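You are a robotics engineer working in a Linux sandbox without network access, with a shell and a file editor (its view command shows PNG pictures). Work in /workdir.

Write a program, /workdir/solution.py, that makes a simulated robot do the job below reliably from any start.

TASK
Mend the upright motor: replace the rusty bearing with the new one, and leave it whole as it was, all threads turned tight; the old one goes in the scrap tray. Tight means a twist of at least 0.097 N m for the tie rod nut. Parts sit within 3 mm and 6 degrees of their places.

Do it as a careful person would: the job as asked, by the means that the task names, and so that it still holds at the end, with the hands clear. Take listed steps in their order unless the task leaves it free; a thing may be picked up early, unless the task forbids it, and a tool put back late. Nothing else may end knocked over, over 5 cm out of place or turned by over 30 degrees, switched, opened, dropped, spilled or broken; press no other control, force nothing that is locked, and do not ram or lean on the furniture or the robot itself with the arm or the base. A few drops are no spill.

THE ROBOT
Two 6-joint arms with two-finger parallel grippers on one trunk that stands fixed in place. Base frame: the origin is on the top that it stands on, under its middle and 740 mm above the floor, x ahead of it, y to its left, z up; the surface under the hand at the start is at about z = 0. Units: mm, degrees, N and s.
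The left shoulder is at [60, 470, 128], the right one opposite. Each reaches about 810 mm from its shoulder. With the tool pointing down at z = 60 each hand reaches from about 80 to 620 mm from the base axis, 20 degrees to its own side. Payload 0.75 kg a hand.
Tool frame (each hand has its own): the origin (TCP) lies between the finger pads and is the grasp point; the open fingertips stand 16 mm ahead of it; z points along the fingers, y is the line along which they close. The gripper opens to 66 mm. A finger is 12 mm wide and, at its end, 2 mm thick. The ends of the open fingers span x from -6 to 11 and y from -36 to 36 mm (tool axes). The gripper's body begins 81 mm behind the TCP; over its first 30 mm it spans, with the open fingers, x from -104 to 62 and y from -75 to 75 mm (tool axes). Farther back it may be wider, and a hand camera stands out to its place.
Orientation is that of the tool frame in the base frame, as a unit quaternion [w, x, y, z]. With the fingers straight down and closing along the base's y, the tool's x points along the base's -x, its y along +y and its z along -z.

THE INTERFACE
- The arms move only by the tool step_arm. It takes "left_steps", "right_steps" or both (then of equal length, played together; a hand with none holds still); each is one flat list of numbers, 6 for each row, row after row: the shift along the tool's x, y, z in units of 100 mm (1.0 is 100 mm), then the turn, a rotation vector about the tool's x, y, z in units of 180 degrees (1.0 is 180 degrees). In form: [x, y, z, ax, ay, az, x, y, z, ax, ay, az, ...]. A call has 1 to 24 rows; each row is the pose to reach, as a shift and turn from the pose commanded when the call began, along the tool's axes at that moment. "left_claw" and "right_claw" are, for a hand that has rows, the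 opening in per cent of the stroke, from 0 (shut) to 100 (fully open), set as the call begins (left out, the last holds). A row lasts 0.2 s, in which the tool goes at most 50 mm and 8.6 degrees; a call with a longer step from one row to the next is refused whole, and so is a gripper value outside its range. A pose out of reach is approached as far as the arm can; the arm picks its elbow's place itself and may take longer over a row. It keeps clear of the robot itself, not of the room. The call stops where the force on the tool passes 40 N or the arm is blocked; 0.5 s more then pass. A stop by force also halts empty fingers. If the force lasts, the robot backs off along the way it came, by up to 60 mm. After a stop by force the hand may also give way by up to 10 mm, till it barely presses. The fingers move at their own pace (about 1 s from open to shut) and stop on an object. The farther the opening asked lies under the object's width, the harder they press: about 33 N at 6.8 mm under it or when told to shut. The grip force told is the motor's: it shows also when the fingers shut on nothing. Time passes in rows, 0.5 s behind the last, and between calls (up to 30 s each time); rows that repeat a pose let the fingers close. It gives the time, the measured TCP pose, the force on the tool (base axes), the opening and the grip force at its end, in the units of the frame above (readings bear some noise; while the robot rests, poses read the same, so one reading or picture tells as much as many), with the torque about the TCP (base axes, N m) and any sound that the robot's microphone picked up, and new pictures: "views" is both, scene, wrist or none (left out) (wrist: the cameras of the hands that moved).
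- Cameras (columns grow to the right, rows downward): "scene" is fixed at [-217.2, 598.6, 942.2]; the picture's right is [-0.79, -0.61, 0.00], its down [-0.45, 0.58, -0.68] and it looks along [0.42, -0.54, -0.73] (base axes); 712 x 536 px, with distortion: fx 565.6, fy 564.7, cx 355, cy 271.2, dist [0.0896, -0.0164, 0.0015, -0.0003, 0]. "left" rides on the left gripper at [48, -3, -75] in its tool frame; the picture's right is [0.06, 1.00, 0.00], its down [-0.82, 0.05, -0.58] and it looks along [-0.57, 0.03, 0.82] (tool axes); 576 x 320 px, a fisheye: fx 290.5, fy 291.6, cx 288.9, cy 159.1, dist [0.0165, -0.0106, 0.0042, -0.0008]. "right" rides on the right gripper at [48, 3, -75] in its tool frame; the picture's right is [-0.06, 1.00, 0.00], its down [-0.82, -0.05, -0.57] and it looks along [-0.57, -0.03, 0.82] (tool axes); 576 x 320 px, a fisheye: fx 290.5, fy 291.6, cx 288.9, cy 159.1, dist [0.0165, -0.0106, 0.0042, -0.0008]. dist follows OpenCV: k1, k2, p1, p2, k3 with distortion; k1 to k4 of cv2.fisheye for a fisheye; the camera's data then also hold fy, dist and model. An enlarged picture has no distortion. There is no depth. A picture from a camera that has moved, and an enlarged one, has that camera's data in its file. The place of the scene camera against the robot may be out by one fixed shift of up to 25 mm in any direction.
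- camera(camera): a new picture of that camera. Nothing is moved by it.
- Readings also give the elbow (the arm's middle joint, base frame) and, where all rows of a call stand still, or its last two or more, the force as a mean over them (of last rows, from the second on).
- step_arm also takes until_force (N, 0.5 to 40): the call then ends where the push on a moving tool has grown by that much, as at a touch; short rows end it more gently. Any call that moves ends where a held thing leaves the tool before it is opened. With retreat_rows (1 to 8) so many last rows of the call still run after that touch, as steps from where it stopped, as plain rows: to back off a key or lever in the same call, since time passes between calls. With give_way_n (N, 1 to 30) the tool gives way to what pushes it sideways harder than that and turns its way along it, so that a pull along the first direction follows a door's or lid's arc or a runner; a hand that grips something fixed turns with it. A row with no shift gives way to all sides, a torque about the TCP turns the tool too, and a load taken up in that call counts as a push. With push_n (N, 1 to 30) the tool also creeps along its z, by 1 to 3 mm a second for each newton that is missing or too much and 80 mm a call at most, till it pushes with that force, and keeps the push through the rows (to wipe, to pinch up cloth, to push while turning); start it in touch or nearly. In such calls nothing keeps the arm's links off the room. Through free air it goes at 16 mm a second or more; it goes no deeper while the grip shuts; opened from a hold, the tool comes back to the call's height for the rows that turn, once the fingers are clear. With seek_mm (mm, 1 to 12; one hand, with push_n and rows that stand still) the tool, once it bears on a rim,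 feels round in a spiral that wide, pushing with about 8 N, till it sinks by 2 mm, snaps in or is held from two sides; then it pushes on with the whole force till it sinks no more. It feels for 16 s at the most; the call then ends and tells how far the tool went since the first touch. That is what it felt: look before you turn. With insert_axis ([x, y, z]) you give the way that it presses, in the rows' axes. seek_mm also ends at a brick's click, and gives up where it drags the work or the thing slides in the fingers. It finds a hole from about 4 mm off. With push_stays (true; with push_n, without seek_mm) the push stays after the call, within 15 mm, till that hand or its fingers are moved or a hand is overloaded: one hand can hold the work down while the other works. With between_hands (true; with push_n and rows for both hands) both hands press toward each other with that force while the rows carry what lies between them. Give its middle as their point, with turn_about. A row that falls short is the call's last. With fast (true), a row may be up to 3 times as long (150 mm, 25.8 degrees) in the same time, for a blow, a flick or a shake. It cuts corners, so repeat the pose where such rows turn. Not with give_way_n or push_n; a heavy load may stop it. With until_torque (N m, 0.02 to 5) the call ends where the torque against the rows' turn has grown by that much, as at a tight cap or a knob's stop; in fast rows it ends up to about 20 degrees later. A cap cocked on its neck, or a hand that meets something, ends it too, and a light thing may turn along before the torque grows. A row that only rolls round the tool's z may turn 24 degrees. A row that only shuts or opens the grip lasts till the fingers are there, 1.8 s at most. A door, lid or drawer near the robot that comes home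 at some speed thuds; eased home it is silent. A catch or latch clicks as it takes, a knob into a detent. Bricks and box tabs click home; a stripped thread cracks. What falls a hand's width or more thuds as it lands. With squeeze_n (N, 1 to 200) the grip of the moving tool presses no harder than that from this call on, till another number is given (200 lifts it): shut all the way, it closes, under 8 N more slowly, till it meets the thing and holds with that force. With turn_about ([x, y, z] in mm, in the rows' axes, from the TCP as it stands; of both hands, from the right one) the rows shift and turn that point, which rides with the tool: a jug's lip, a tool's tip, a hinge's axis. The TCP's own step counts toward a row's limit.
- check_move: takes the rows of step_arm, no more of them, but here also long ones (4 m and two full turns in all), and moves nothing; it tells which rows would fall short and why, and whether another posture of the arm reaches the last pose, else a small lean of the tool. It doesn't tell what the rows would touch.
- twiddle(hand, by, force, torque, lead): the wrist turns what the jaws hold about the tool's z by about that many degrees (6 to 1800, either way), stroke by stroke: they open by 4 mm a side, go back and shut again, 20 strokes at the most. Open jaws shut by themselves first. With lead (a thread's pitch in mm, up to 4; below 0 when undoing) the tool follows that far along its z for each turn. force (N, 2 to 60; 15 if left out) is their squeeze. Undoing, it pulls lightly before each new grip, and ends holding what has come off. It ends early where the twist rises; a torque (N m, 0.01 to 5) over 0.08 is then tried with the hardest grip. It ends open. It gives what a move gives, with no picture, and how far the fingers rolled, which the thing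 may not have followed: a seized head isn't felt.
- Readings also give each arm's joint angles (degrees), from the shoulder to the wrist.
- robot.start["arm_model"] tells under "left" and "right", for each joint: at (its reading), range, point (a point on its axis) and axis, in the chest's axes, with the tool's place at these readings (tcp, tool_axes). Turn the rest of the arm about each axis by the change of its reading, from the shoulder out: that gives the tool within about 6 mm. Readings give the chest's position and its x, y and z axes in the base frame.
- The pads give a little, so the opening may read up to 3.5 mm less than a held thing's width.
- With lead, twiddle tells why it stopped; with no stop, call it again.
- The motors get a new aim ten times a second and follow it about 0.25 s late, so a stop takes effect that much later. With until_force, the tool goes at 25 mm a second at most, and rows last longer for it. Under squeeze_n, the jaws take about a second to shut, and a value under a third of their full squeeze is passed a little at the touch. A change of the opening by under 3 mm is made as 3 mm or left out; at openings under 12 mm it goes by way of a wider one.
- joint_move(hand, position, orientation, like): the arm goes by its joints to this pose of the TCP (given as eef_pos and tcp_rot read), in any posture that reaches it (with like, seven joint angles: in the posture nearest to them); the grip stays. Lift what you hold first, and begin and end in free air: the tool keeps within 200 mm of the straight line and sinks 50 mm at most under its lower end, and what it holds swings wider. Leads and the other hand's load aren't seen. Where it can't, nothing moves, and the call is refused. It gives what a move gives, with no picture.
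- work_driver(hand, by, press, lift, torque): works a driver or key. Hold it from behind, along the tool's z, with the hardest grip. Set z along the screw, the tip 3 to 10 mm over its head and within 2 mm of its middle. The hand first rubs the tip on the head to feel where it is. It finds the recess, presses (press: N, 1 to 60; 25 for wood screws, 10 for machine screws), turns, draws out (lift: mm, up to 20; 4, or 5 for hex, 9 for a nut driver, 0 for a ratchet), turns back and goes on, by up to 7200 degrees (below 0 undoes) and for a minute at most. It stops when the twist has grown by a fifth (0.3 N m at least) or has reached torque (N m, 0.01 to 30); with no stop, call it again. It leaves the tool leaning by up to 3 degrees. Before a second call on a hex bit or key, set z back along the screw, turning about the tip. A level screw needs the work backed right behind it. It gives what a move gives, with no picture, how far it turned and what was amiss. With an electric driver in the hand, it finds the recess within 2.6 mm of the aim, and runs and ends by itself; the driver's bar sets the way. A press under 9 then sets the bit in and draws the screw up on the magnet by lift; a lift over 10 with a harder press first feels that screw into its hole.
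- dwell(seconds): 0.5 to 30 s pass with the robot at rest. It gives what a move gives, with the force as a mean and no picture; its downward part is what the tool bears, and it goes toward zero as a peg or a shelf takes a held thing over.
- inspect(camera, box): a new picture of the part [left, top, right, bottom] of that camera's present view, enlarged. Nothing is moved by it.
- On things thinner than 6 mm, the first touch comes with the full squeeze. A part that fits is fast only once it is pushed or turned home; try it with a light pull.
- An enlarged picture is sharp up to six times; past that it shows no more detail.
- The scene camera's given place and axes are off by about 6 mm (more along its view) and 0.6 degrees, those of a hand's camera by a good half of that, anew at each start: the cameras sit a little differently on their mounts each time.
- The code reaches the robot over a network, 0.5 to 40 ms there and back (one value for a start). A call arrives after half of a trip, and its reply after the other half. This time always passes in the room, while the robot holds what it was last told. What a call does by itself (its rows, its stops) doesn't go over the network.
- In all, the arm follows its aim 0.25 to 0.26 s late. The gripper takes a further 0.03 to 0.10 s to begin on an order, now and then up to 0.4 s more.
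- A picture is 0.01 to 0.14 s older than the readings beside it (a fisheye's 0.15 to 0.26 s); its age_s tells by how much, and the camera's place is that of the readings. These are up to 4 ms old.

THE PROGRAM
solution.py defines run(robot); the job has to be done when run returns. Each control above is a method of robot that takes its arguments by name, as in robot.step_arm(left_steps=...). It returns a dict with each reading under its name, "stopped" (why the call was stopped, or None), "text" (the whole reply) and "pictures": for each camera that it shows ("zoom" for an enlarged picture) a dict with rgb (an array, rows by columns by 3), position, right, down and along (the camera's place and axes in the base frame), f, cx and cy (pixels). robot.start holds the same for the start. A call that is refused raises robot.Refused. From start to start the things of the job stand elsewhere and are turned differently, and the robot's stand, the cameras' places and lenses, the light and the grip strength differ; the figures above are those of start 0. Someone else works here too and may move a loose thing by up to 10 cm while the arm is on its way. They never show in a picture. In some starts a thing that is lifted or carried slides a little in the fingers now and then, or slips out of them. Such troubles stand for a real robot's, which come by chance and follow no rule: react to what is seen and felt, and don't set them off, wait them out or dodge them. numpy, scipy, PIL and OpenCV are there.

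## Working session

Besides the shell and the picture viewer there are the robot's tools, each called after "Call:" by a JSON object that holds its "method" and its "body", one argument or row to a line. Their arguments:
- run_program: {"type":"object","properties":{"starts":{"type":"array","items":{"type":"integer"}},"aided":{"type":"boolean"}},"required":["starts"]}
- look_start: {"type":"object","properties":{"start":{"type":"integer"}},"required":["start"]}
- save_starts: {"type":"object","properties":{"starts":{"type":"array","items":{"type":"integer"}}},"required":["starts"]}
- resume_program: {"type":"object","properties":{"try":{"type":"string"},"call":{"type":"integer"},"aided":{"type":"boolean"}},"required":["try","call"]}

Start 0 reads:
t: 0.0
left_eef_pos: [260.5, 126.7, 302.3]
left_tcp_rot: [-0.006, 0.003, 1.0, 0.01]
left_wrist_force: [0.3, -0.2, 0.6]
left_ft_torque: [0.0, 0.0, -0.01]
left_width: 65.9
left_grasp_force: 0.0
left_joint angles: [59.7, 11.1, 0.0, 61.2, 0.1, 109.0, 59.4]
left_elbow: [118.8, 370.1, 410.9]
right_eef_pos: [275.5, -84.9, 302.6]
right_tcp_rot: [-0.005, -0.004, 1.0, -0.009]
right_wrist_force: [1.2, -0.4, 0.7]
right_ft_torque: [0.0, 0.0, 0.03]
right_width: 65.9
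right_grasp_force: 0.0
right_joint angles: [60.7, 22.7, 0.0, 43.7, 0.1, 114.8, 60.3]
right_elbow: [143.1, -320.8, 382.0]
chest position: [-0.0, -0.0, 128.1]
chest axes: [[1.0, 0.0, 0.0], [0.0, 1.0, 0.0], [0.0, 0.0, 1.0]]
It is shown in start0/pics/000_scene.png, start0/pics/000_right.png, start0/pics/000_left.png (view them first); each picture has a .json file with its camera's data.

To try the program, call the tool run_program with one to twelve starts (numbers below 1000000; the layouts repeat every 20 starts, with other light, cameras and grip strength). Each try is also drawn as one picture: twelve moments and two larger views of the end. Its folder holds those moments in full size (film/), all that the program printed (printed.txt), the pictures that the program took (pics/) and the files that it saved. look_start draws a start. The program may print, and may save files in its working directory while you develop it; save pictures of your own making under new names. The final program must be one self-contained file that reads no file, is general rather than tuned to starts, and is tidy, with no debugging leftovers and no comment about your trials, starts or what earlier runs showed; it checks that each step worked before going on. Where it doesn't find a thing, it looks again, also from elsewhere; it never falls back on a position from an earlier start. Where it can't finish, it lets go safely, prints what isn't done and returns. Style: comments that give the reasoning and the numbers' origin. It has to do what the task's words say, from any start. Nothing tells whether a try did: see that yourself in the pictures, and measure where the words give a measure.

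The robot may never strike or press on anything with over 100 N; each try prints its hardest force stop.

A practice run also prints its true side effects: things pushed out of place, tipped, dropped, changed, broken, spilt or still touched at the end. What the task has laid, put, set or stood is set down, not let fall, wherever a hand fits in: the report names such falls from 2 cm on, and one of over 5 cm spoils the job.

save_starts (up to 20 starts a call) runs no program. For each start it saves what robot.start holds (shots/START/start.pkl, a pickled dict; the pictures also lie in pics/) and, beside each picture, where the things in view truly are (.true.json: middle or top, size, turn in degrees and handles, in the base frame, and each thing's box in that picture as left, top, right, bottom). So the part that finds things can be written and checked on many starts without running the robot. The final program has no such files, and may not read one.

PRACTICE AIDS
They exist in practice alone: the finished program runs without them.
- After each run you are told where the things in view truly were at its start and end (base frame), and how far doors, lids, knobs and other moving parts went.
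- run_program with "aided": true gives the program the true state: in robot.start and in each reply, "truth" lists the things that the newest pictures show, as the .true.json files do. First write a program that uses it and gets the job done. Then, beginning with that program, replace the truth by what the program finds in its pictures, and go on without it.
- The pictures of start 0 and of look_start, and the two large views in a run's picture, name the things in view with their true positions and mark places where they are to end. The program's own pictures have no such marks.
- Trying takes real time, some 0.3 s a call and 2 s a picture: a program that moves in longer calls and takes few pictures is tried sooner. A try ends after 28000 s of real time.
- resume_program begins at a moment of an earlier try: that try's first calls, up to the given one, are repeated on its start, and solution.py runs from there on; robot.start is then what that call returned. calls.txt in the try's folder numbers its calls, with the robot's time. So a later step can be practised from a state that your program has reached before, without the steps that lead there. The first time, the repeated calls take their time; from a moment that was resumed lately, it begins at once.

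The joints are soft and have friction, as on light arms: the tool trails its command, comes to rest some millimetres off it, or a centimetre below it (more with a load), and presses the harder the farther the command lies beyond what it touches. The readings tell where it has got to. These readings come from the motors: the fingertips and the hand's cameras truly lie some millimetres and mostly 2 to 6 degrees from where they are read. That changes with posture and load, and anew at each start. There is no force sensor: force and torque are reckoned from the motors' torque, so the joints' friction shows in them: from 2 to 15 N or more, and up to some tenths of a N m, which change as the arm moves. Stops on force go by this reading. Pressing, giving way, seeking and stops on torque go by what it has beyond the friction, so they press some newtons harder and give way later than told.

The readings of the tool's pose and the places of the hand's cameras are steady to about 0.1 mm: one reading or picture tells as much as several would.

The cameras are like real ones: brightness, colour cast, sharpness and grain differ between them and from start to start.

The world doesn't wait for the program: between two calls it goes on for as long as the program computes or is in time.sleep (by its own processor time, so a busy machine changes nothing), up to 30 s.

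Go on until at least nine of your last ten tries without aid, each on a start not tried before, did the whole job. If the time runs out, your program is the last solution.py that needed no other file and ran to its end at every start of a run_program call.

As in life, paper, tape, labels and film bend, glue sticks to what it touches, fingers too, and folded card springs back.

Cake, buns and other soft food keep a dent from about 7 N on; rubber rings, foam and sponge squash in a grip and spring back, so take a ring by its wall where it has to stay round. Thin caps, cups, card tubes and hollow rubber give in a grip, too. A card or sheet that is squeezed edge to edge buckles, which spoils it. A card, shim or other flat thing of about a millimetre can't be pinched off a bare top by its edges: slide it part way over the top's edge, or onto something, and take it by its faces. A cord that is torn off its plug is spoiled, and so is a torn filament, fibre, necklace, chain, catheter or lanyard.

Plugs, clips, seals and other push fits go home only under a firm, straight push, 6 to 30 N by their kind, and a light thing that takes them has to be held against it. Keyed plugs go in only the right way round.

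```bash
cd /workdir; ls -laR . | head -50; cat start0/pics/*.json; nproc; free -g; python3 -c "import cv2, scipy, numpy; print(cv2.__version__, scipy.__version__, numpy.__version__)"
```

```text
.:
total 16
drwxr-xr-x  4 agent agent 4096 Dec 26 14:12 .
drwxr-xr-x 22 root  root  4096 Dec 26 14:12 ..
drwxr-xr-x  2 agent agent 4096 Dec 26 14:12 pics
drwxr-xr-x  3 agent agent 4096 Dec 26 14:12 start0

./pics:
total 8
drwxr-xr-x 2 agent agent 4096 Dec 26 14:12 .
drwxr-xr-x 4 agent agent 4096 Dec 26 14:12 ..

./start0:
total 12
drwxr-xr-x 3 agent agent 4096 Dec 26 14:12 .
drwxr-xr-x 4 agent agent 4096 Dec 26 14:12 ..
drwxr-xr-x 2 agent agent 4096 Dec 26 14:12 pics

./start0/pics:
total 1036
drwxr-xr-x 2 agent agent   4096 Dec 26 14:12 .
drwxr-xr-x 3 agent agent   4096 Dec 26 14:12 ..
-rw-r--r-- 1 agent agent    271 Jan  1  1970 000_left.json
-rw-r--r-- 1 agent agent 220625 Jan  1  1970 000_left.png
-rw-r--r-- 1 agent agent    274 Jan  1  1970 000_right.json
-rw-r--r-- 1 agent agent 217554 Jan  1  1970 000_right.png
-rw-r--r-- 1 agent agent    275 Jan  1  1970 000_scene.json
-rw-r--r-- 1 agent agent 596902 Jan  1  1970 000_scene.png
{"position": [212.8, 122.4, 377.6], "right": [-0.0538, 0.9984, 0.0187], "down": [0.8235, 0.0338, 0.5663], "along": [0.5648, 0.0459, -0.8239], "f": 290.5, "cx": 288.9, "cy": 159.1, "fy": 291.6, "dist": [0.0165, -0.0106, 0.0042, -0.0008], "model": "fisheye", "age_s": 0.22}{"position": [228.8, -81.6, 377.6], "right": [0.0522, 0.9985, -0.0198], "down": [0.8229, -0.0318, 0.5673], "along": [0.5658, -0.0459, -0.8232], "f": 290.5, "cx": 288.9, "cy": 159.1, "fy": 291.6, "dist": [0.0165, -0.0106, 0.0042, -0.0008], "model": "fisheye", "age_s": 0.184}{"position": [-217.2, 598.6, 942.2], "right": [-0.789, -0.6144, 0.0], "down": [-0.4507, 0.5788, -0.6796], "along":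 [0.4176, -0.5362, -0.7336], "f": 565.6, "cx": 355.0, "cy": 271.2, "fy": 564.7, "dist": [0.0896, -0.0164, 0.0015, -0.0003, 0], "model": "radial", "age_s": 0.055}2
               total        used        free      shared  buff/cache   available
Mem:               3           0           3           0           0           3
Swap:              0           0           0
4.12.0 1.16.1 2.3.5
```

View /workdir/start0/pics/000_scene.png

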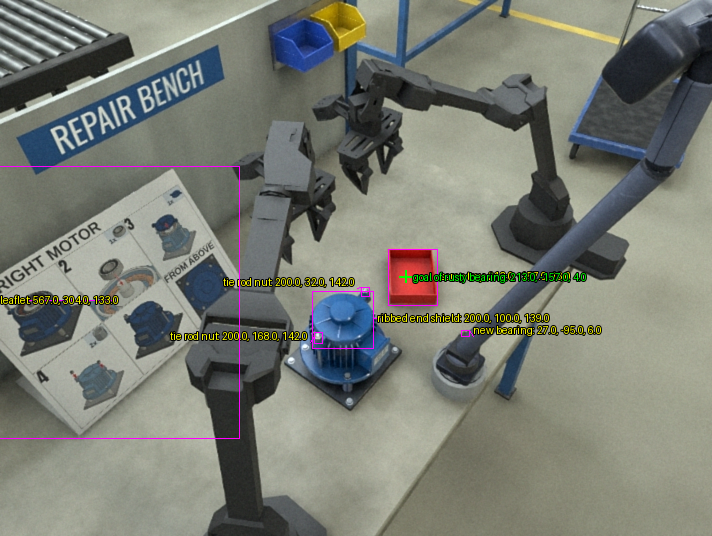

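View /workdir/start0/pics/000_right.png

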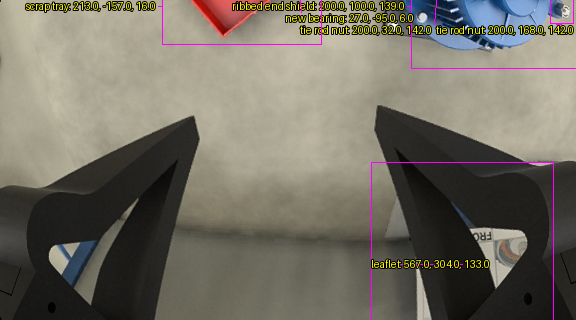

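View /workdir/start0/pics/000_left.png

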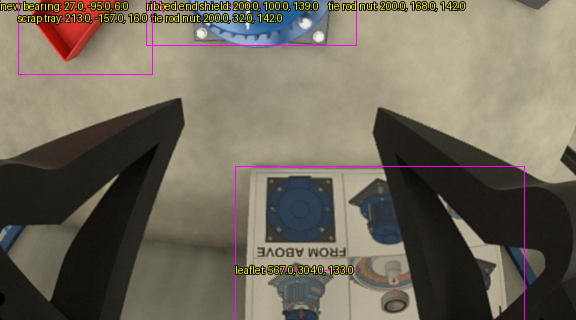

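Call:
{"method": "save_starts", "body": {
  "starts": [0,1,2,3,4,5,6,7,8,9,10,11,12,13,14,15,16,17,18,19]
}}

```text
shots/0: start.pkl, pics/000_scene.true.json, pics/000_right.true.json, pics/000_left.true.json
shots/1: start.pkl, pics/000_scene.true.json, pics/000_right.true.json, pics/000_left.true.json
shots/2: start.pkl, pics/000_scene.true.json, pics/000_right.true.json, pics/000_left.true.json
shots/3: start.pkl, pics/000_scene.true.json, pics/000_right.true.json, pics/000_left.true.json
shots/4: start.pkl, pics/000_scene.true.json, pics/000_right.true.json, pics/000_left.true.json
shots/5: start.pkl, pics/000_scene.true.json, pics/000_right.true.json, pics/000_left.true.json
shots/6: start.pkl, pics/000_scene.true.json, pics/000_right.true.json, pics/000_left.true.json
shots/7: start.pkl, pics/000_scene.true.json, pics/000_right.true.json, pics/000_left.true.json
shots/8: start.pkl, pics/000_scene.true.json, pics/000_right.true.json, pics/000_left.true.json
shots/9: start.pkl, pics/000_scene.true.json, pics/000_right.true.json, pics/000_left.true.json
shots/10: start.pkl, pics/000_scene.true.json, pics/000_right.true.json, pics/000_left.true.json
shots/11: start.pkl, pics/000_scene.true.json, pics/000_right.true.json, pics/000_left.true.json
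shots/12: start.pkl, pics/000_scene.true.json, pics/000_right.true.json, pics/000_left.true.json
shots/13: start.pkl, pics/000_scene.true.json, pics/000_right.true.json, pics/000_left.true.json
shots/14: start.pkl, pics/000_scene.true.json, pics/000_right.true.json, pics/000_left.true.json
shots/15: start.pkl, pics/000_scene.true.json, pics/000_right.true.json, pics/000_left.true.json
shots/16: start.pkl, pics/000_scene.true.json, pics/000_right.true.json, pics/000_left.true.json
shots/17: start.pkl, pics/000_scene.true.json, pics/000_right.true.json, pics/000_left.true.json
shots/18: start.pkl, pics/000_scene.true.json, pics/000_right.true.json, pics/000_left.true.json
shots/19: start.pkl, pics/000_scene.true.json, pics/000_right.true.json, pics/000_left.true.json
```

Call:
{"method": "look_start", "body": {
  "start": 1
}}

```text
t: 0.0
left_eef_pos: [300.1, 469.3, 323.8]
left_tcp_rot: [-0.009, 0.001, 1.0, 0.001]
left_wrist_force: [0.2, 0.2, 0.3]
left_ft_torque: [-0.01, 0.0, -0.01]
left_width: 66.0
left_grasp_force: 0.1
left_joint angles: [0.3, -19.0, 0.0, 91.1, -0.1, 109.0, 0.2]
left_elbow: [18.1, 469.8, 431.0]
right_eef_pos: [363.9, -399.4, 304.4]
right_tcp_rot: [-0.009, -0.001, 1.0, -0.002]
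right_wrist_force: [0.3, 0.1, -1.0]
right_ft_torque: [-0.01, 0.04, -0.05]
right_width: 66.0
right_grasp_force: 0.0
right_joint angles: [13.1, -6.8, 0.0, 83.0, 0.0, 104.8, 12.9]
right_elbow: [82.9, -465.1, 432.9]
chest position: [0.1, -0.1, 128.0]
chest axes: [[1.0, 0.0, 0.0], [0.0, 1.0, 0.0], [0.0, 0.0, 1.0]]
pictures: runs/002_start1/pics/000_scene.png, runs/002_start1/pics/000_right.png, runs/002_start1/pics/000_left.png
```

```bash
cd /workdir; cat shots/0/pics/000_scene.true.json; echo; ls shots/0/pics; python3 -c "
import pickle
d=pickle.load(open('shots/0/start.pkl','rb'))
for k,v in d.items():
    if k=='pictures':
        for c,p in v.items(): print(c,{a:(b if a!='rgb' else b.shape) for a,b in p.items()})
    else: print(k,':',v)
"
python3 - <<'E'
import json
for s in range(20):
    seen={}
    for c in ['scene','left','right']:
        t=json.load(open(f'/workdir/shots/{s}/pics/000_{c}.true.json'))
        if s==0 and c=='scene': print(type(t))
E
```

```text
{"time_s": 0.0, "things": [{"name": "ribbed end shield", "centre": [200.0, 100.0, 139.0], "size": [156.0, 112.0, 28.0], "yaw": -90.0, "tilt": 0, "foot_top_z": [125.0, 153.0], "box": [312, 291, 373, 348]}, {"name": "new bearing", "centre": [27.0, -95.0, 6.0], "size": [35.0, 35.0, 11.0], "yaw": -101.0, "tilt": 0, "foot_top_z": [0.0, 11.0], "box": [461, 330, 469, 336]}, {"name": "tie rod nut", "centre": [200.0, 168.0, 142.0], "size": [15.0, 13.0, 11.0], "yaw": -90.0, "tilt": 0, "foot_top_z": [136.0, 147.0], "box": [314, 332, 322, 343]}, {"name": "tie rod nut", "centre": [200.0, 32.0, 142.0], "size": [15.0, 13.0, 11.0], "yaw": -90.0, "tilt": 0, "foot_top_z": [136.0, 147.0], "box": [361, 287, 369, 296]}, {"name": "scrap tray", "top": [213.0, -157.0, 4.0], "size": [128.0, 88.0], "yaw": -52.0}, {"name": "scrap tray",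 "centre": [213.0, -157.0, 16.0], "size": [140.0, 100.0, 32.0], "yaw": -52.0, "tilt": 0, "foot_top_z": [0.0, 32.0], "box": [388, 249, 437, 305]}, {"name": "leaflet", "centre": [567.0, 304.0, 133.0], "size": [420.0, 193.0, 265.0], "yaw": -88.0, "tilt": 0, "foot_top_z": [0.0, 265.0], "box": [-12, 166, 239, 438]}]}
000_left.json
000_left.png
000_left.true.json
000_right.json
000_right.png
000_right.true.json
000_scene.json
000_scene.png
000_scene.true.json
stopped : None
text : t: 0.0
left_eef_pos: [260.5, 126.7, 302.3]
left_tcp_rot: [-0.006, 0.003, 1.0, 0.01]
left_wrist_force: [0.3, -0.2, 0.6]
left_ft_torque: [0.0, 0.0, -0.01]
left_width: 65.9
left_grasp_force: 0.0
left_joint angles: [59.7, 11.1, 0.0, 61.2, 0.1, 109.0, 59.4]
left_elbow: [118.8, 370.1, 410.9]
right_eef_pos: [275.5, -84.9, 302.6]
right_tcp_rot: [-0.005, -0.004, 1.0, -0.009]
right_wrist_force: [1.2, -0.4, 0.7]
right_ft_torque: [0.0, 0.0, 0.03]
right_width: 65.9
right_grasp_force: 0.0
right_joint angles: [60.7, 22.7, 0.0, 43.7, 0.1, 114.8, 60.3]
right_elbow: [143.1, -320.8, 382.0]
chest position: [-0.0, -0.0, 128.1]
chest axes: [[1.0, 0.0, 0.0], [0.0, 1.0, 0.0], [0.0, 0.0, 1.0]]
t : 0.0
left_eef_pos : [260.5, 126.7, 302.3]
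left_tcp_rot : [-0.006, 0.003, 1.0, 0.01]
left_wrist_force : [0.3, -0.2, 0.6]
left_ft_torque : [0.0, 0.0, -0.01]
left_width : 65.9
left_grasp_force : 0.0
left_joint angles : [59.7, 11.1, 0.0, 61.2, 0.1, 109.0, 59.4]
left_elbow : [118.8, 370.1, 410.9]
right_eef_pos : [275.5, -84.9, 302.6]
right_tcp_rot : [-0.005, -0.004, 1.0, -0.009]
right_wrist_force : [1.2, -0.4, 0.7]
right_ft_torque : [0.0, 0.0, 0.03]
right_width : 65.9
right_grasp_force : 0.0
right_joint angles : [60.7, 22.7, 0.0, 43.7, 0.1, 114.8, 60.3]
right_elbow : [143.1, -320.8, 382.0]
chest position : [-0.0, -0.0, 128.1]
chest axes : [[1.0, 0.0, 0.0], [0.0, 1.0, 0.0], [0.0, 0.0, 1.0]]
scene {'position': array([-217.2,  598.6,  942.2]), 'right': array([-0.789 , -0.6144,  0.    ]), 'down': array([-0.4507,  0.5788, -0.6796]), 'along': array([ 0.4176, -0.5362, -0.7336]), 'f': 565.6, 'cx': 355.0, 'cy': 271.2, 'fy': 564.7, 'dist': array([ 0.0896, -0.0164,  0.0015, -0.0003,  0.    ]), 'model': 'radial', 'age_s': 0.055, 'rgb': (536, 712, 3)}
right {'position': array([228.8, -81.6, 377.6]), 'right': array([ 0.0522,  0.9985, -0.0198]), 'down': array([ 0.8229, -0.0318,  0.5673]), 'along': array([ 0.5658, -0.0459, -0.8232]), 'f': 290.5, 'cx': 288.9, 'cy': 159.1, 'fy': 291.6, 'dist': array([ 0.0165, -0.0106,  0.0042, -0.0008]), 'model': 'fisheye', 'age_s': 0.184, 'rgb': (320, 576, 3)}
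left {'position': array([212.8, 122.4, 377.6]), 'right': array([-0.0538,  0.9984,  0.0187]), 'down': array([0.8235, 0.0338, 0.5663]), 'along': array([ 0.5648,  0.0459, -0.8239]), 'f': 290.5, 'cx': 288.9, 'cy': 159.1, 'fy': 291.6, 'dist': array([ 0.0165, -0.0106,  0.0042, -0.0008]), 'model': 'fisheye', 'age_s': 0.22, 'rgb': (320, 576, 3)}
arm_model : {'left': {'at': [59.69, 11.13, 0.0, 61.16, 0.06, 109.03, 59.36], 'range': [[-175.0, 175.0], [-104.0, 70.0], [0.0, 0.0], [2.0, 178.0], [-175.0, 175.0], [-105.0, 126.0], [-175.0, 175.0]], 'point': [[60.0, 470.0, -48.0], [60.0, 470.0, 0.0], [60.0, 470.0, 0.0], [118.7, 369.6, 282.9], [214.9, 205.1, 343.7], [262.9, 122.8, 374.2], [261.6, 124.9, 269.5]], 'axis': [[0.0, 0.0, -1.0], [0.8633, 0.5047, 0.0], [0.0, 0.0, 0.0], [0.8633, 0.5047, 0.0], [-0.4807, 0.8224, -0.3043], [0.8635, 0.5044, -0.001], [0.0124, -0.0193, 0.9997]], 'slides': [False, False, False, False, False, False, False], 'tcp': [260.5, 126.7, 174.5], 'tool_axes': [[-0.9999, 0.0052, 0.0117], [0.0054, 0.9998, 0.0193], [-0.0116, 0.0193, -0.9997]]}, 'right': {'at': [60.72, 22.66, 0.0, 43.74, 0.08, 114.82, 60.25], 'range': [[-175.0, 175.0], [-104.0, 70.0], [0.0, 0.0], [2.0, 178.0], [-175.0, 175.0], [-105.0, 126.0], [-175.0, 175.0]], 'point': [[60.0, -470.0, -48.0], [60.0, -470.0, 0.0], [60.0, -470.0, 0.0], [143.4, -321.3, 253.9], [233.0, -161.4, 334.0], [277.8, -81.5, 374.1], [276.6, -83.3, 269.3]], 'axis': [[0.0, 0.0, 1.0], [-0.8722, 0.4891, 0.0], [0.0, 0.0, 0.0], [-0.8722, 0.4891, 0.0], [0.4481, 0.7993, 0.4004], [-0.8725, 0.4886, 0.0012], [-0.0114, -0.0179, -0.9998]], 'slides': [False, False, False, False, False, False, False], 'tcp': [275.6, -85.0, 174.4], 'tool_axes': [[-0.9999, -0.0078, 0.0108], [-0.008, 0.9998, -0.0178], [-0.0106, -0.0179, -0.9998]]}}
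<class 'dict'>
```

View /workdir/runs/002_start1/pics/000_scene.png

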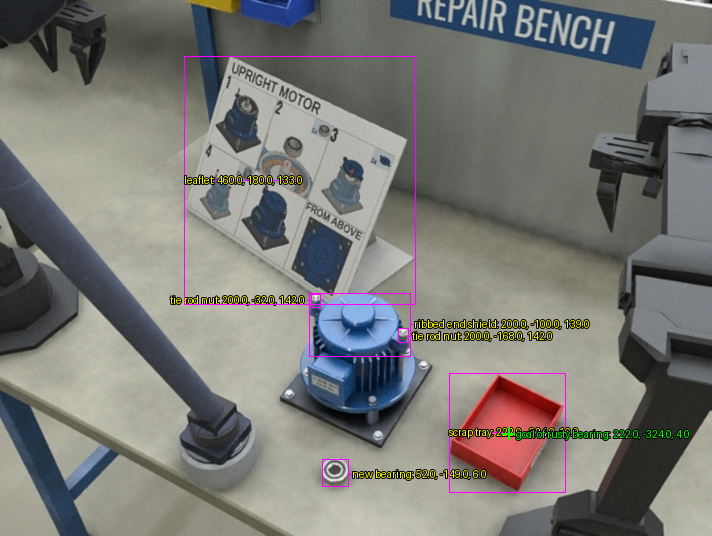

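```bash
cd /workdir; python3 - <<'E'
import json,pickle
import numpy as np
from PIL import Image
for s in range(20):
    seen={}
    for c in ['scene','left','right']:
        t=json.load(open(f'/workdir/shots/{s}/pics/000_{c}.true.json'))
        for th in t['things']:
            if 'centre' in th: seen[(th['name'],tuple(th['centre']))]=th
    d=pickle.load(open(f'shots/{s}/start.pkl','rb'))
    print(s,'cam',d['pictures']['scene']['position'],d['pictures']['scene']['f'],d['pictures']['scene']['rgb'].shape,'L',d['left_eef_pos'],'R',d['right_eef_pos'], d['arm_model']['left']['point'][1], d['pictures']['left']['f'])
    for k,th in seen.items(): print('    ',k,th['size'],th['yaw'])
ims=[Image.open(f'shots/{s}/pics/000_scene.png') for s in range(20)]
for k in range(0,20,6):
    M=Image.new('RGB',(712*3,536*2))
    for i,im in enumerate(ims[k:k+6]): M.paste(im,((i%3)*712,(i//3)*536))
    M.save(f'pics/m{k}.png')
E
```

```text
0 cam [-217.2  598.6  942.2] 565.6 (536, 712, 3) L [260.5, 126.7, 302.3] R [275.5, -84.9, 302.6] [60.0, 470.0, 0.0] 290.5
     ('ribbed end shield', (200.0, 100.0, 139.0)) [156.0, 112.0, 28.0] -90.0
     ('new bearing', (27.0, -95.0, 6.0)) [35.0, 35.0, 11.0] -101.0
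     ('tie rod nut', (200.0, 168.0, 142.0)) [15.0, 13.0, 11.0] -90.0
     ('tie rod nut', (200.0, 32.0, 142.0)) [15.0, 13.0, 11.0] -90.0
     ('scrap tray', (213.0, -157.0, 16.0)) [140.0, 100.0, 32.0] -52.0
     ('leaflet', (567.0, 304.0, 133.0)) [420.0, 193.0, 265.0] -88.0
1 cam [-409.4 -457.1  832.2] 712.8 (536, 712, 3) L [300.1, 469.3, 323.8] R [363.9, -399.4, 304.4] [60.0, 470.0, 0.0] 290.5
     ('ribbed end shield', (200.0, -100.0, 139.0)) [156.0, 112.0, 28.0] -90.0
     ('new bearing', (52.0, -149.0, 6.0)) [35.0, 35.0, 11.0] -102.0
     ('tie rod nut', (200.0, -32.0, 142.0)) [15.0, 13.0, 11.0] -90.0
     ('tie rod nut', (200.0, -168.0, 142.0)) [15.0, 13.0, 11.0] -90.0
     ('scrap tray', (222.0, -324.0, 16.0)) [140.0, 100.0, 32.0] -5.0
     ('leaflet', (460.0, 180.0, 133.0)) [420.0, 193.0, 265.0] -104.0
2 cam [-841.6 1164.1 1259.9] 712.8 (536, 712, 3) L [315.5, 275.5, 303.8] R [299.9, -469.6, 324.0] [60.0, 470.0, 0.0] 290.5
     ('ribbed end shield', (200.0, 100.0, 139.0)) [156.0, 112.0, 28.0] -90.0
     ('new bearing', (82.0, 72.0, 6.0)) [35.0, 35.0, 11.0] 79.0
     ('tie rod nut', (200.0, 168.0, 142.0)) [15.0, 13.0, 11.0] -90.0
     ('tie rod nut', (200.0, 32.0, 142.0)) [15.0, 13.0, 11.0] -90.0
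     ('leaflet', (510.0, 430.0, 133.0)) [420.0, 193.0, 265.0] -90.0
3 cam [-329.9 -431.1  828. ] 680.7 (536, 712, 3) L [279.2, 77.2, 302.0] R [259.8, -126.0, 303.4] [60.0, 470.0, 0.0] 290.5
     ('ribbed end shield', (150.0, 50.0, 139.0)) [156.0, 112.0, 28.0] -90.0
     ('new bearing', (132.0, -89.0, 6.0)) [35.0, 35.0, 11.0] -54.0
     ('tie rod nut', (150.0, 118.0, 142.0)) [15.0, 13.0, 11.0] -90.0
     ('tie rod nut', (150.0, -18.0, 142.0)) [15.0, 13.0, 11.0] -90.0
     ('scrap tray', (200.0, -250.0, 16.0)) [140.0, 100.0, 32.0] -90.0
     ('leaflet', (481.0, 256.0, 133.0)) [420.0, 193.0, 265.0] -93.0
4 cam [-24.3 676.1 928.3] 612.5 (536, 712, 3) L [300.3, 469.7, 324.1] R [302.8, -182.5, 303.2] [60.0, 470.0, 0.0] 290.5
     ('ribbed end shield', (150.0, 50.0, 139.0)) [156.0, 112.0, 28.0] -90.0
     ('new bearing', (3.0, -141.0, 6.0)) [35.0, 35.0, 11.0] -80.0
     ('tie rod nut', (150.0, 118.0, 142.0)) [15.0, 13.0, 11.0] -90.0
     ('tie rod nut', (150.0, -18.0, 142.0)) [15.0, 13.0, 11.0] -90.0
     ('scrap tray', (200.0, -250.0, 16.0)) [140.0, 100.0, 32.0] -90.0
     ('leaflet', (411.0, 279.0, 133.0)) [420.0, 193.0, 265.0] -103.0
5 cam [-590.7 -474.6 1044.2] 712.8 (536, 712, 3) L [311.4, 169.1, 302.9] R [282.9, -55.1, 301.9] [60.0, 470.0, 0.0] 290.5
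     ('ribbed end shield', (200.0, 100.0, 139.0)) [156.0, 112.0, 28.0] -90.0
     ('new bearing', (293.0, -49.0, 6.0)) [35.0, 35.0, 11.0] 24.0
     ('tie rod nut', (200.0, 168.0, 142.0)) [15.0, 13.0, 11.0] -90.0
     ('tie rod nut', (200.0, 32.0, 142.0)) [15.0, 13.0, 11.0] -90.0
     ('leaflet', (515.0, 328.0, 133.0)) [420.0, 193.0, 265.0] -104.0
     ('scrap tray', (153.0, -210.0, 16.0)) [140.0, 100.0, 32.0] -174.0
6 cam [-477.3 1273.  1136.1] 712.8 (536, 712, 3) L [296.6, 194.6, 303.7] R [300.4, -469.5, 324.2] [60.0, 470.0, 0.0] 290.5
     ('ribbed end shield', (200.0, 100.0, 139.0)) [156.0, 112.0, 28.0] -90.0
     ('new bearing', (221.0, -35.0, 6.0)) [35.0, 35.0, 11.0] 42.0
     ('tie rod nut', (200.0, 168.0, 142.0)) [15.0, 13.0, 11.0] -90.0
     ('tie rod nut', (200.0, 32.0, 142.0)) [15.0, 13.0, 11.0] -90.0
     ('leaflet', (479.0, 272.0, 133.0)) [420.0, 193.0, 265.0] -104.0
     ('scrap tray', (250.0, -200.0, 16.0)) [140.0, 100.0, 32.0] -90.0
7 cam [-267.5 -501.5  710.3] 620.2 (536, 712, 3) L [260.9, 126.3, 303.1] R [281.1, -62.7, 301.8] [60.0, 470.0, 0.0] 290.5
     ('ribbed end shield', (200.0, 100.0, 139.0)) [156.0, 112.0, 28.0] -90.0
     ('new bearing', (133.0, -52.0, 6.0)) [35.0, 35.0, 11.0] 50.0
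     ('tie rod nut', (200.0, 168.0, 142.0)) [15.0, 13.0, 11.0] -90.0
     ('tie rod nut', (200.0, 32.0, 142.0)) [15.0, 13.0, 11.0] -90.0
     ('scrap tray', (250.0, -200.0, 16.0)) [140.0, 100.0, 32.0] -90.0
     ('leaflet', (439.0, 403.0, 133.0)) [420.0, 193.0, 265.0] -77.0
8 cam [-306.5 -776.2  920.1] 712.8 (536, 712, 3) L [289.0, 205.1, 303.7] R [280.3, -65.8, 301.9] [60.0, 470.0, 0.0] 290.5
     ('ribbed end shield', (200.0, 100.0, 139.0)) [156.0, 112.0, 28.0] -90.0
     ('new bearing', (69.0, -78.0, 6.0)) [35.0, 35.0, 11.0] -169.0
     ('tie rod nut', (200.0, 168.0, 142.0)) [15.0, 13.0, 11.0] -90.0
     ('tie rod nut', (200.0, 32.0, 142.0)) [15.0, 13.0, 11.0] -90.0
     ('scrap tray', (219.0, -143.0, 16.0)) [140.0, 100.0, 32.0] -97.0
     ('leaflet', (444.0, 422.0, 133.0)) [420.0, 193.0, 265.0] -76.0
9 cam [-425.2  872.6  750.3] 572.6 (536, 712, 3) L [306.9, 176.4, 303.3] R [273.1, -93.2, 302.4] [60.0, 470.0, 0.0] 290.5
     ('ribbed end shield', (200.0, 100.0, 139.0)) [156.0, 112.0, 28.0] -90.0
     ('new bearing', (15.0, -113.0, 6.0)) [35.0, 35.0, 11.0] -19.0
     ('tie rod nut', (200.0, 168.0, 142.0)) [15.0, 13.0, 11.0] -90.0
     ('tie rod nut', (200.0, 32.0, 142.0)) [15.0, 13.0, 11.0] -90.0
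     ('scrap tray', (225.0, -129.0, 16.0)) [140.0, 100.0, 32.0] 70.0
     ('leaflet', (393.0, 489.0, 133.0)) [420.0, 193.0, 265.0] -95.0
10 cam [-435.1 -409.9 1165.6] 712.8 (536, 712, 3) L [303.0, 182.6, 303.5] R [282.4, -56.8, 302.0] [60.0, 470.0, 0.0] 290.5
     ('ribbed end shield', (200.0, 100.0, 139.0)) [156.0, 112.0, 28.0] -90.0
     ('new bearing', (215.0, -53.0, 6.0)) [35.0, 35.0, 11.0] -170.0
     ('tie rod nut', (200.0, 168.0, 142.0)) [15.0, 13.0, 11.0] -90.0
     ('tie rod nut', (200.0, 32.0, 142.0)) [15.0, 13.0, 11.0] -90.0
     ('leaflet', (457.0, 277.0, 133.0)) [420.0, 193.0, 265.0] -100.0
     ('scrap tray', (250.0, -200.0, 16.0)) [140.0, 100.0, 32.0] -90.0
11 cam [-362.8 -607.9 1156.5] 657.0 (536, 712, 3) L [300.7, 469.5, 344.0] R [303.1, -289.0, 348.1] [60.0, 470.0, 0.0] 290.5
     ('ribbed end shield', (200.0, 0.0, 139.0)) [156.0, 112.0, 28.0] -90.0
     ('new bearing', (33.0, -255.0, 6.0)) [35.0, 35.0, 11.0] 133.0
     ('tie rod nut', (200.0, 68.0, 142.0)) [15.0, 13.0, 11.0] -90.0
     ('tie rod nut', (200.0, -68.0, 142.0)) [15.0, 13.0, 11.0] -90.0
     ('scrap tray', (208.0, -206.0, 16.0)) [140.0, 100.0, 32.0] 103.0
     ('leaflet', (485.0, 229.0, 133.0)) [420.0, 193.0, 265.0] -85.0
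12 cam [-370.7 -626.4 1064.1] 712.8 (536, 712, 3) L [259.8, 127.2, 303.0] R [264.7, -114.8, 303.1] [60.0, 470.0, 0.0] 290.5
     ('ribbed end shield', (200.0, 50.0, 139.0)) [156.0, 112.0, 28.0] -90.0
     ('new bearing', (88.0, -122.0, 6.0)) [35.0, 35.0, 11.0] -111.0
     ('tie rod nut', (200.0, 118.0, 142.0)) [15.0, 13.0, 11.0] -90.0
     ('tie rod nut', (200.0, -18.0, 142.0)) [15.0, 13.0, 11.0] -90.0
     ('scrap tray', (248.0, -126.0, 16.0)) [140.0, 100.0, 32.0] 62.0
     ('leaflet', (501.0, 328.0, 133.0)) [420.0, 193.0, 265.0] -85.0
13 cam [-193.6  788.6  750.5] 636.9 (536, 712, 3) L [279.4, 74.4, 302.3] R [289.8, -203.0, 303.9] [60.0, 470.0, 0.0] 290.5
     ('ribbed end shield', (200.0, 50.0, 139.0)) [156.0, 112.0, 28.0] -90.0
     ('new bearing', (181.0, -298.0, 6.0)) [35.0, 35.0, 11.0] 75.0
     ('tie rod nut', (200.0, 118.0, 142.0)) [15.0, 13.0, 11.0] -90.0
     ('tie rod nut', (200.0, -18.0, 142.0)) [15.0, 13.0, 11.0] -90.0
     ('scrap tray', (226.0, -150.0, 16.0)) [140.0, 100.0, 32.0] 116.0
     ('leaflet', (531.0, 356.0, 133.0)) [420.0, 193.0, 265.0] -103.0
14 cam [-291.3  486.2 1017.6] 639.4 (536, 712, 3) L [314.2, 276.7, 303.9] R [300.4, -470.0, 324.2] [60.0, 470.0, 0.0] 290.5
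     ('ribbed end shield', (200.0, 100.0, 139.0)) [156.0, 112.0, 28.0] -90.0
     ('new bearing', (84.0, -43.0, 6.0)) [35.0, 35.0, 11.0] -103.0
     ('tie rod nut', (200.0, 168.0, 142.0)) [15.0, 13.0, 11.0] -90.0
     ('tie rod nut', (200.0, 32.0, 142.0)) [15.0, 13.0, 11.0] -90.0
     ('leaflet', (388.0, 444.0, 133.0)) [420.0, 193.0, 265.0] -72.0
15 cam [-380.5  780.9  717.5] 570.2 (536, 712, 3) L [312.4, 167.1, 303.2] R [279.4, -68.8, 302.0] [60.0, 470.0, 0.0] 290.5
     ('ribbed end shield', (200.0, 100.0, 139.0)) [156.0, 112.0, 28.0] -90.0
     ('new bearing', (91.0, -134.0, 6.0)) [35.0, 35.0, 11.0] 117.0
     ('tie rod nut', (200.0, 168.0, 142.0)) [15.0, 13.0, 11.0] -90.0
     ('tie rod nut', (200.0, 32.0, 142.0)) [15.0, 13.0, 11.0] -90.0
     ('scrap tray', (250.0, -200.0, 16.0)) [140.0, 100.0, 32.0] -90.0
     ('leaflet', (411.0, 497.0, 133.0)) [420.0, 193.0, 265.0] -72.0
16 cam [-219.2 -563.4  669.4] 585.3 (536, 712, 3) L [296.6, 193.7, 303.7] R [274.4, -89.8, 302.7] [60.0, 470.0, 0.0] 290.5
     ('ribbed end shield', (200.0, 100.0, 139.0)) [156.0, 112.0, 28.0] -90.0
     ('new bearing', (165.0, -87.0, 6.0)) [35.0, 35.0, 11.0] 82.0
     ('tie rod nut', (200.0, 168.0, 142.0)) [15.0, 13.0, 11.0] -90.0
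     ('tie rod nut', (200.0, 32.0, 142.0)) [15.0, 13.0, 11.0] -90.0
     ('leaflet', (460.0, 245.0, 133.0)) [420.0, 193.0, 265.0] -86.0
     ('scrap tray', (250.0, -200.0, 16.0)) [140.0, 100.0, 32.0] -90.0
17 cam [-149.1 -343.5  954.9] 579.1 (536, 712, 3) L [291.6, 201.3, 335.9] R [275.4, -84.1, 302.5] [60.0, 470.0, 0.0] 290.5
     ('ribbed end shield', (150.0, 100.0, 139.0)) [156.0, 112.0, 28.0] -90.0
     ('new bearing', (112.0, -71.0, 6.0)) [35.0, 35.0, 11.0] 71.0
     ('tie rod nut', (150.0, 168.0, 142.0)) [15.0, 13.0, 11.0] -90.0
     ('tie rod nut', (150.0, 32.0, 142.0)) [15.0, 13.0, 11.0] -90.0
     ('scrap tray', (200.0, -200.0, 16.0)) [140.0, 100.0, 32.0] -90.0
     ('leaflet', (447.0, 373.0, 133.0)) [420.0, 193.0, 265.0] -85.0
18 cam [-652.9  842.5 1397.2] 712.8 (536, 712, 3) L [282.8, 213.8, 304.2] R [278.7, -73.1, 301.9] [60.0, 470.0, 0.0] 290.5
     ('ribbed end shield', (200.0, 100.0, 139.0)) [156.0, 112.0, 28.0] -90.0
     ('new bearing', (155.0, -3.0, 6.0)) [35.0, 35.0, 11.0] -133.0
     ('tie rod nut', (200.0, 168.0, 142.0)) [15.0, 13.0, 11.0] -90.0
     ('tie rod nut', (200.0, 32.0, 142.0)) [15.0, 13.0, 11.0] -90.0
     ('scrap tray', (181.0, -163.0, 16.0)) [140.0, 100.0, 32.0] -172.0
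     ('leaflet', (526.0, 256.0, 133.0)) [420.0, 193.0, 265.0] -89.0
19 cam [-298.1 -489.5  845.3] 617.9 (536, 712, 3) L [261.5, 124.5, 302.8] R [267.5, -107.7, 302.5] [60.0, 470.0, 0.0] 290.5
     ('ribbed end shield', (200.0, 100.0, 139.0)) [156.0, 112.0, 28.0] -90.0
     ('new bearing', (21.0, -180.0, 6.0)) [35.0, 35.0, 11.0] -48.0
     ('tie rod nut', (200.0, 168.0, 142.0)) [15.0, 13.0, 11.0] -90.0
     ('tie rod nut', (200.0, 32.0, 142.0)) [15.0, 13.0, 11.0] -90.0
     ('scrap tray', (250.0, -200.0, 16.0)) [140.0, 100.0, 32.0] -90.0
     ('leaflet', (492.0, 343.0, 133.0)) [420.0, 193.0, 265.0] -93.0
```

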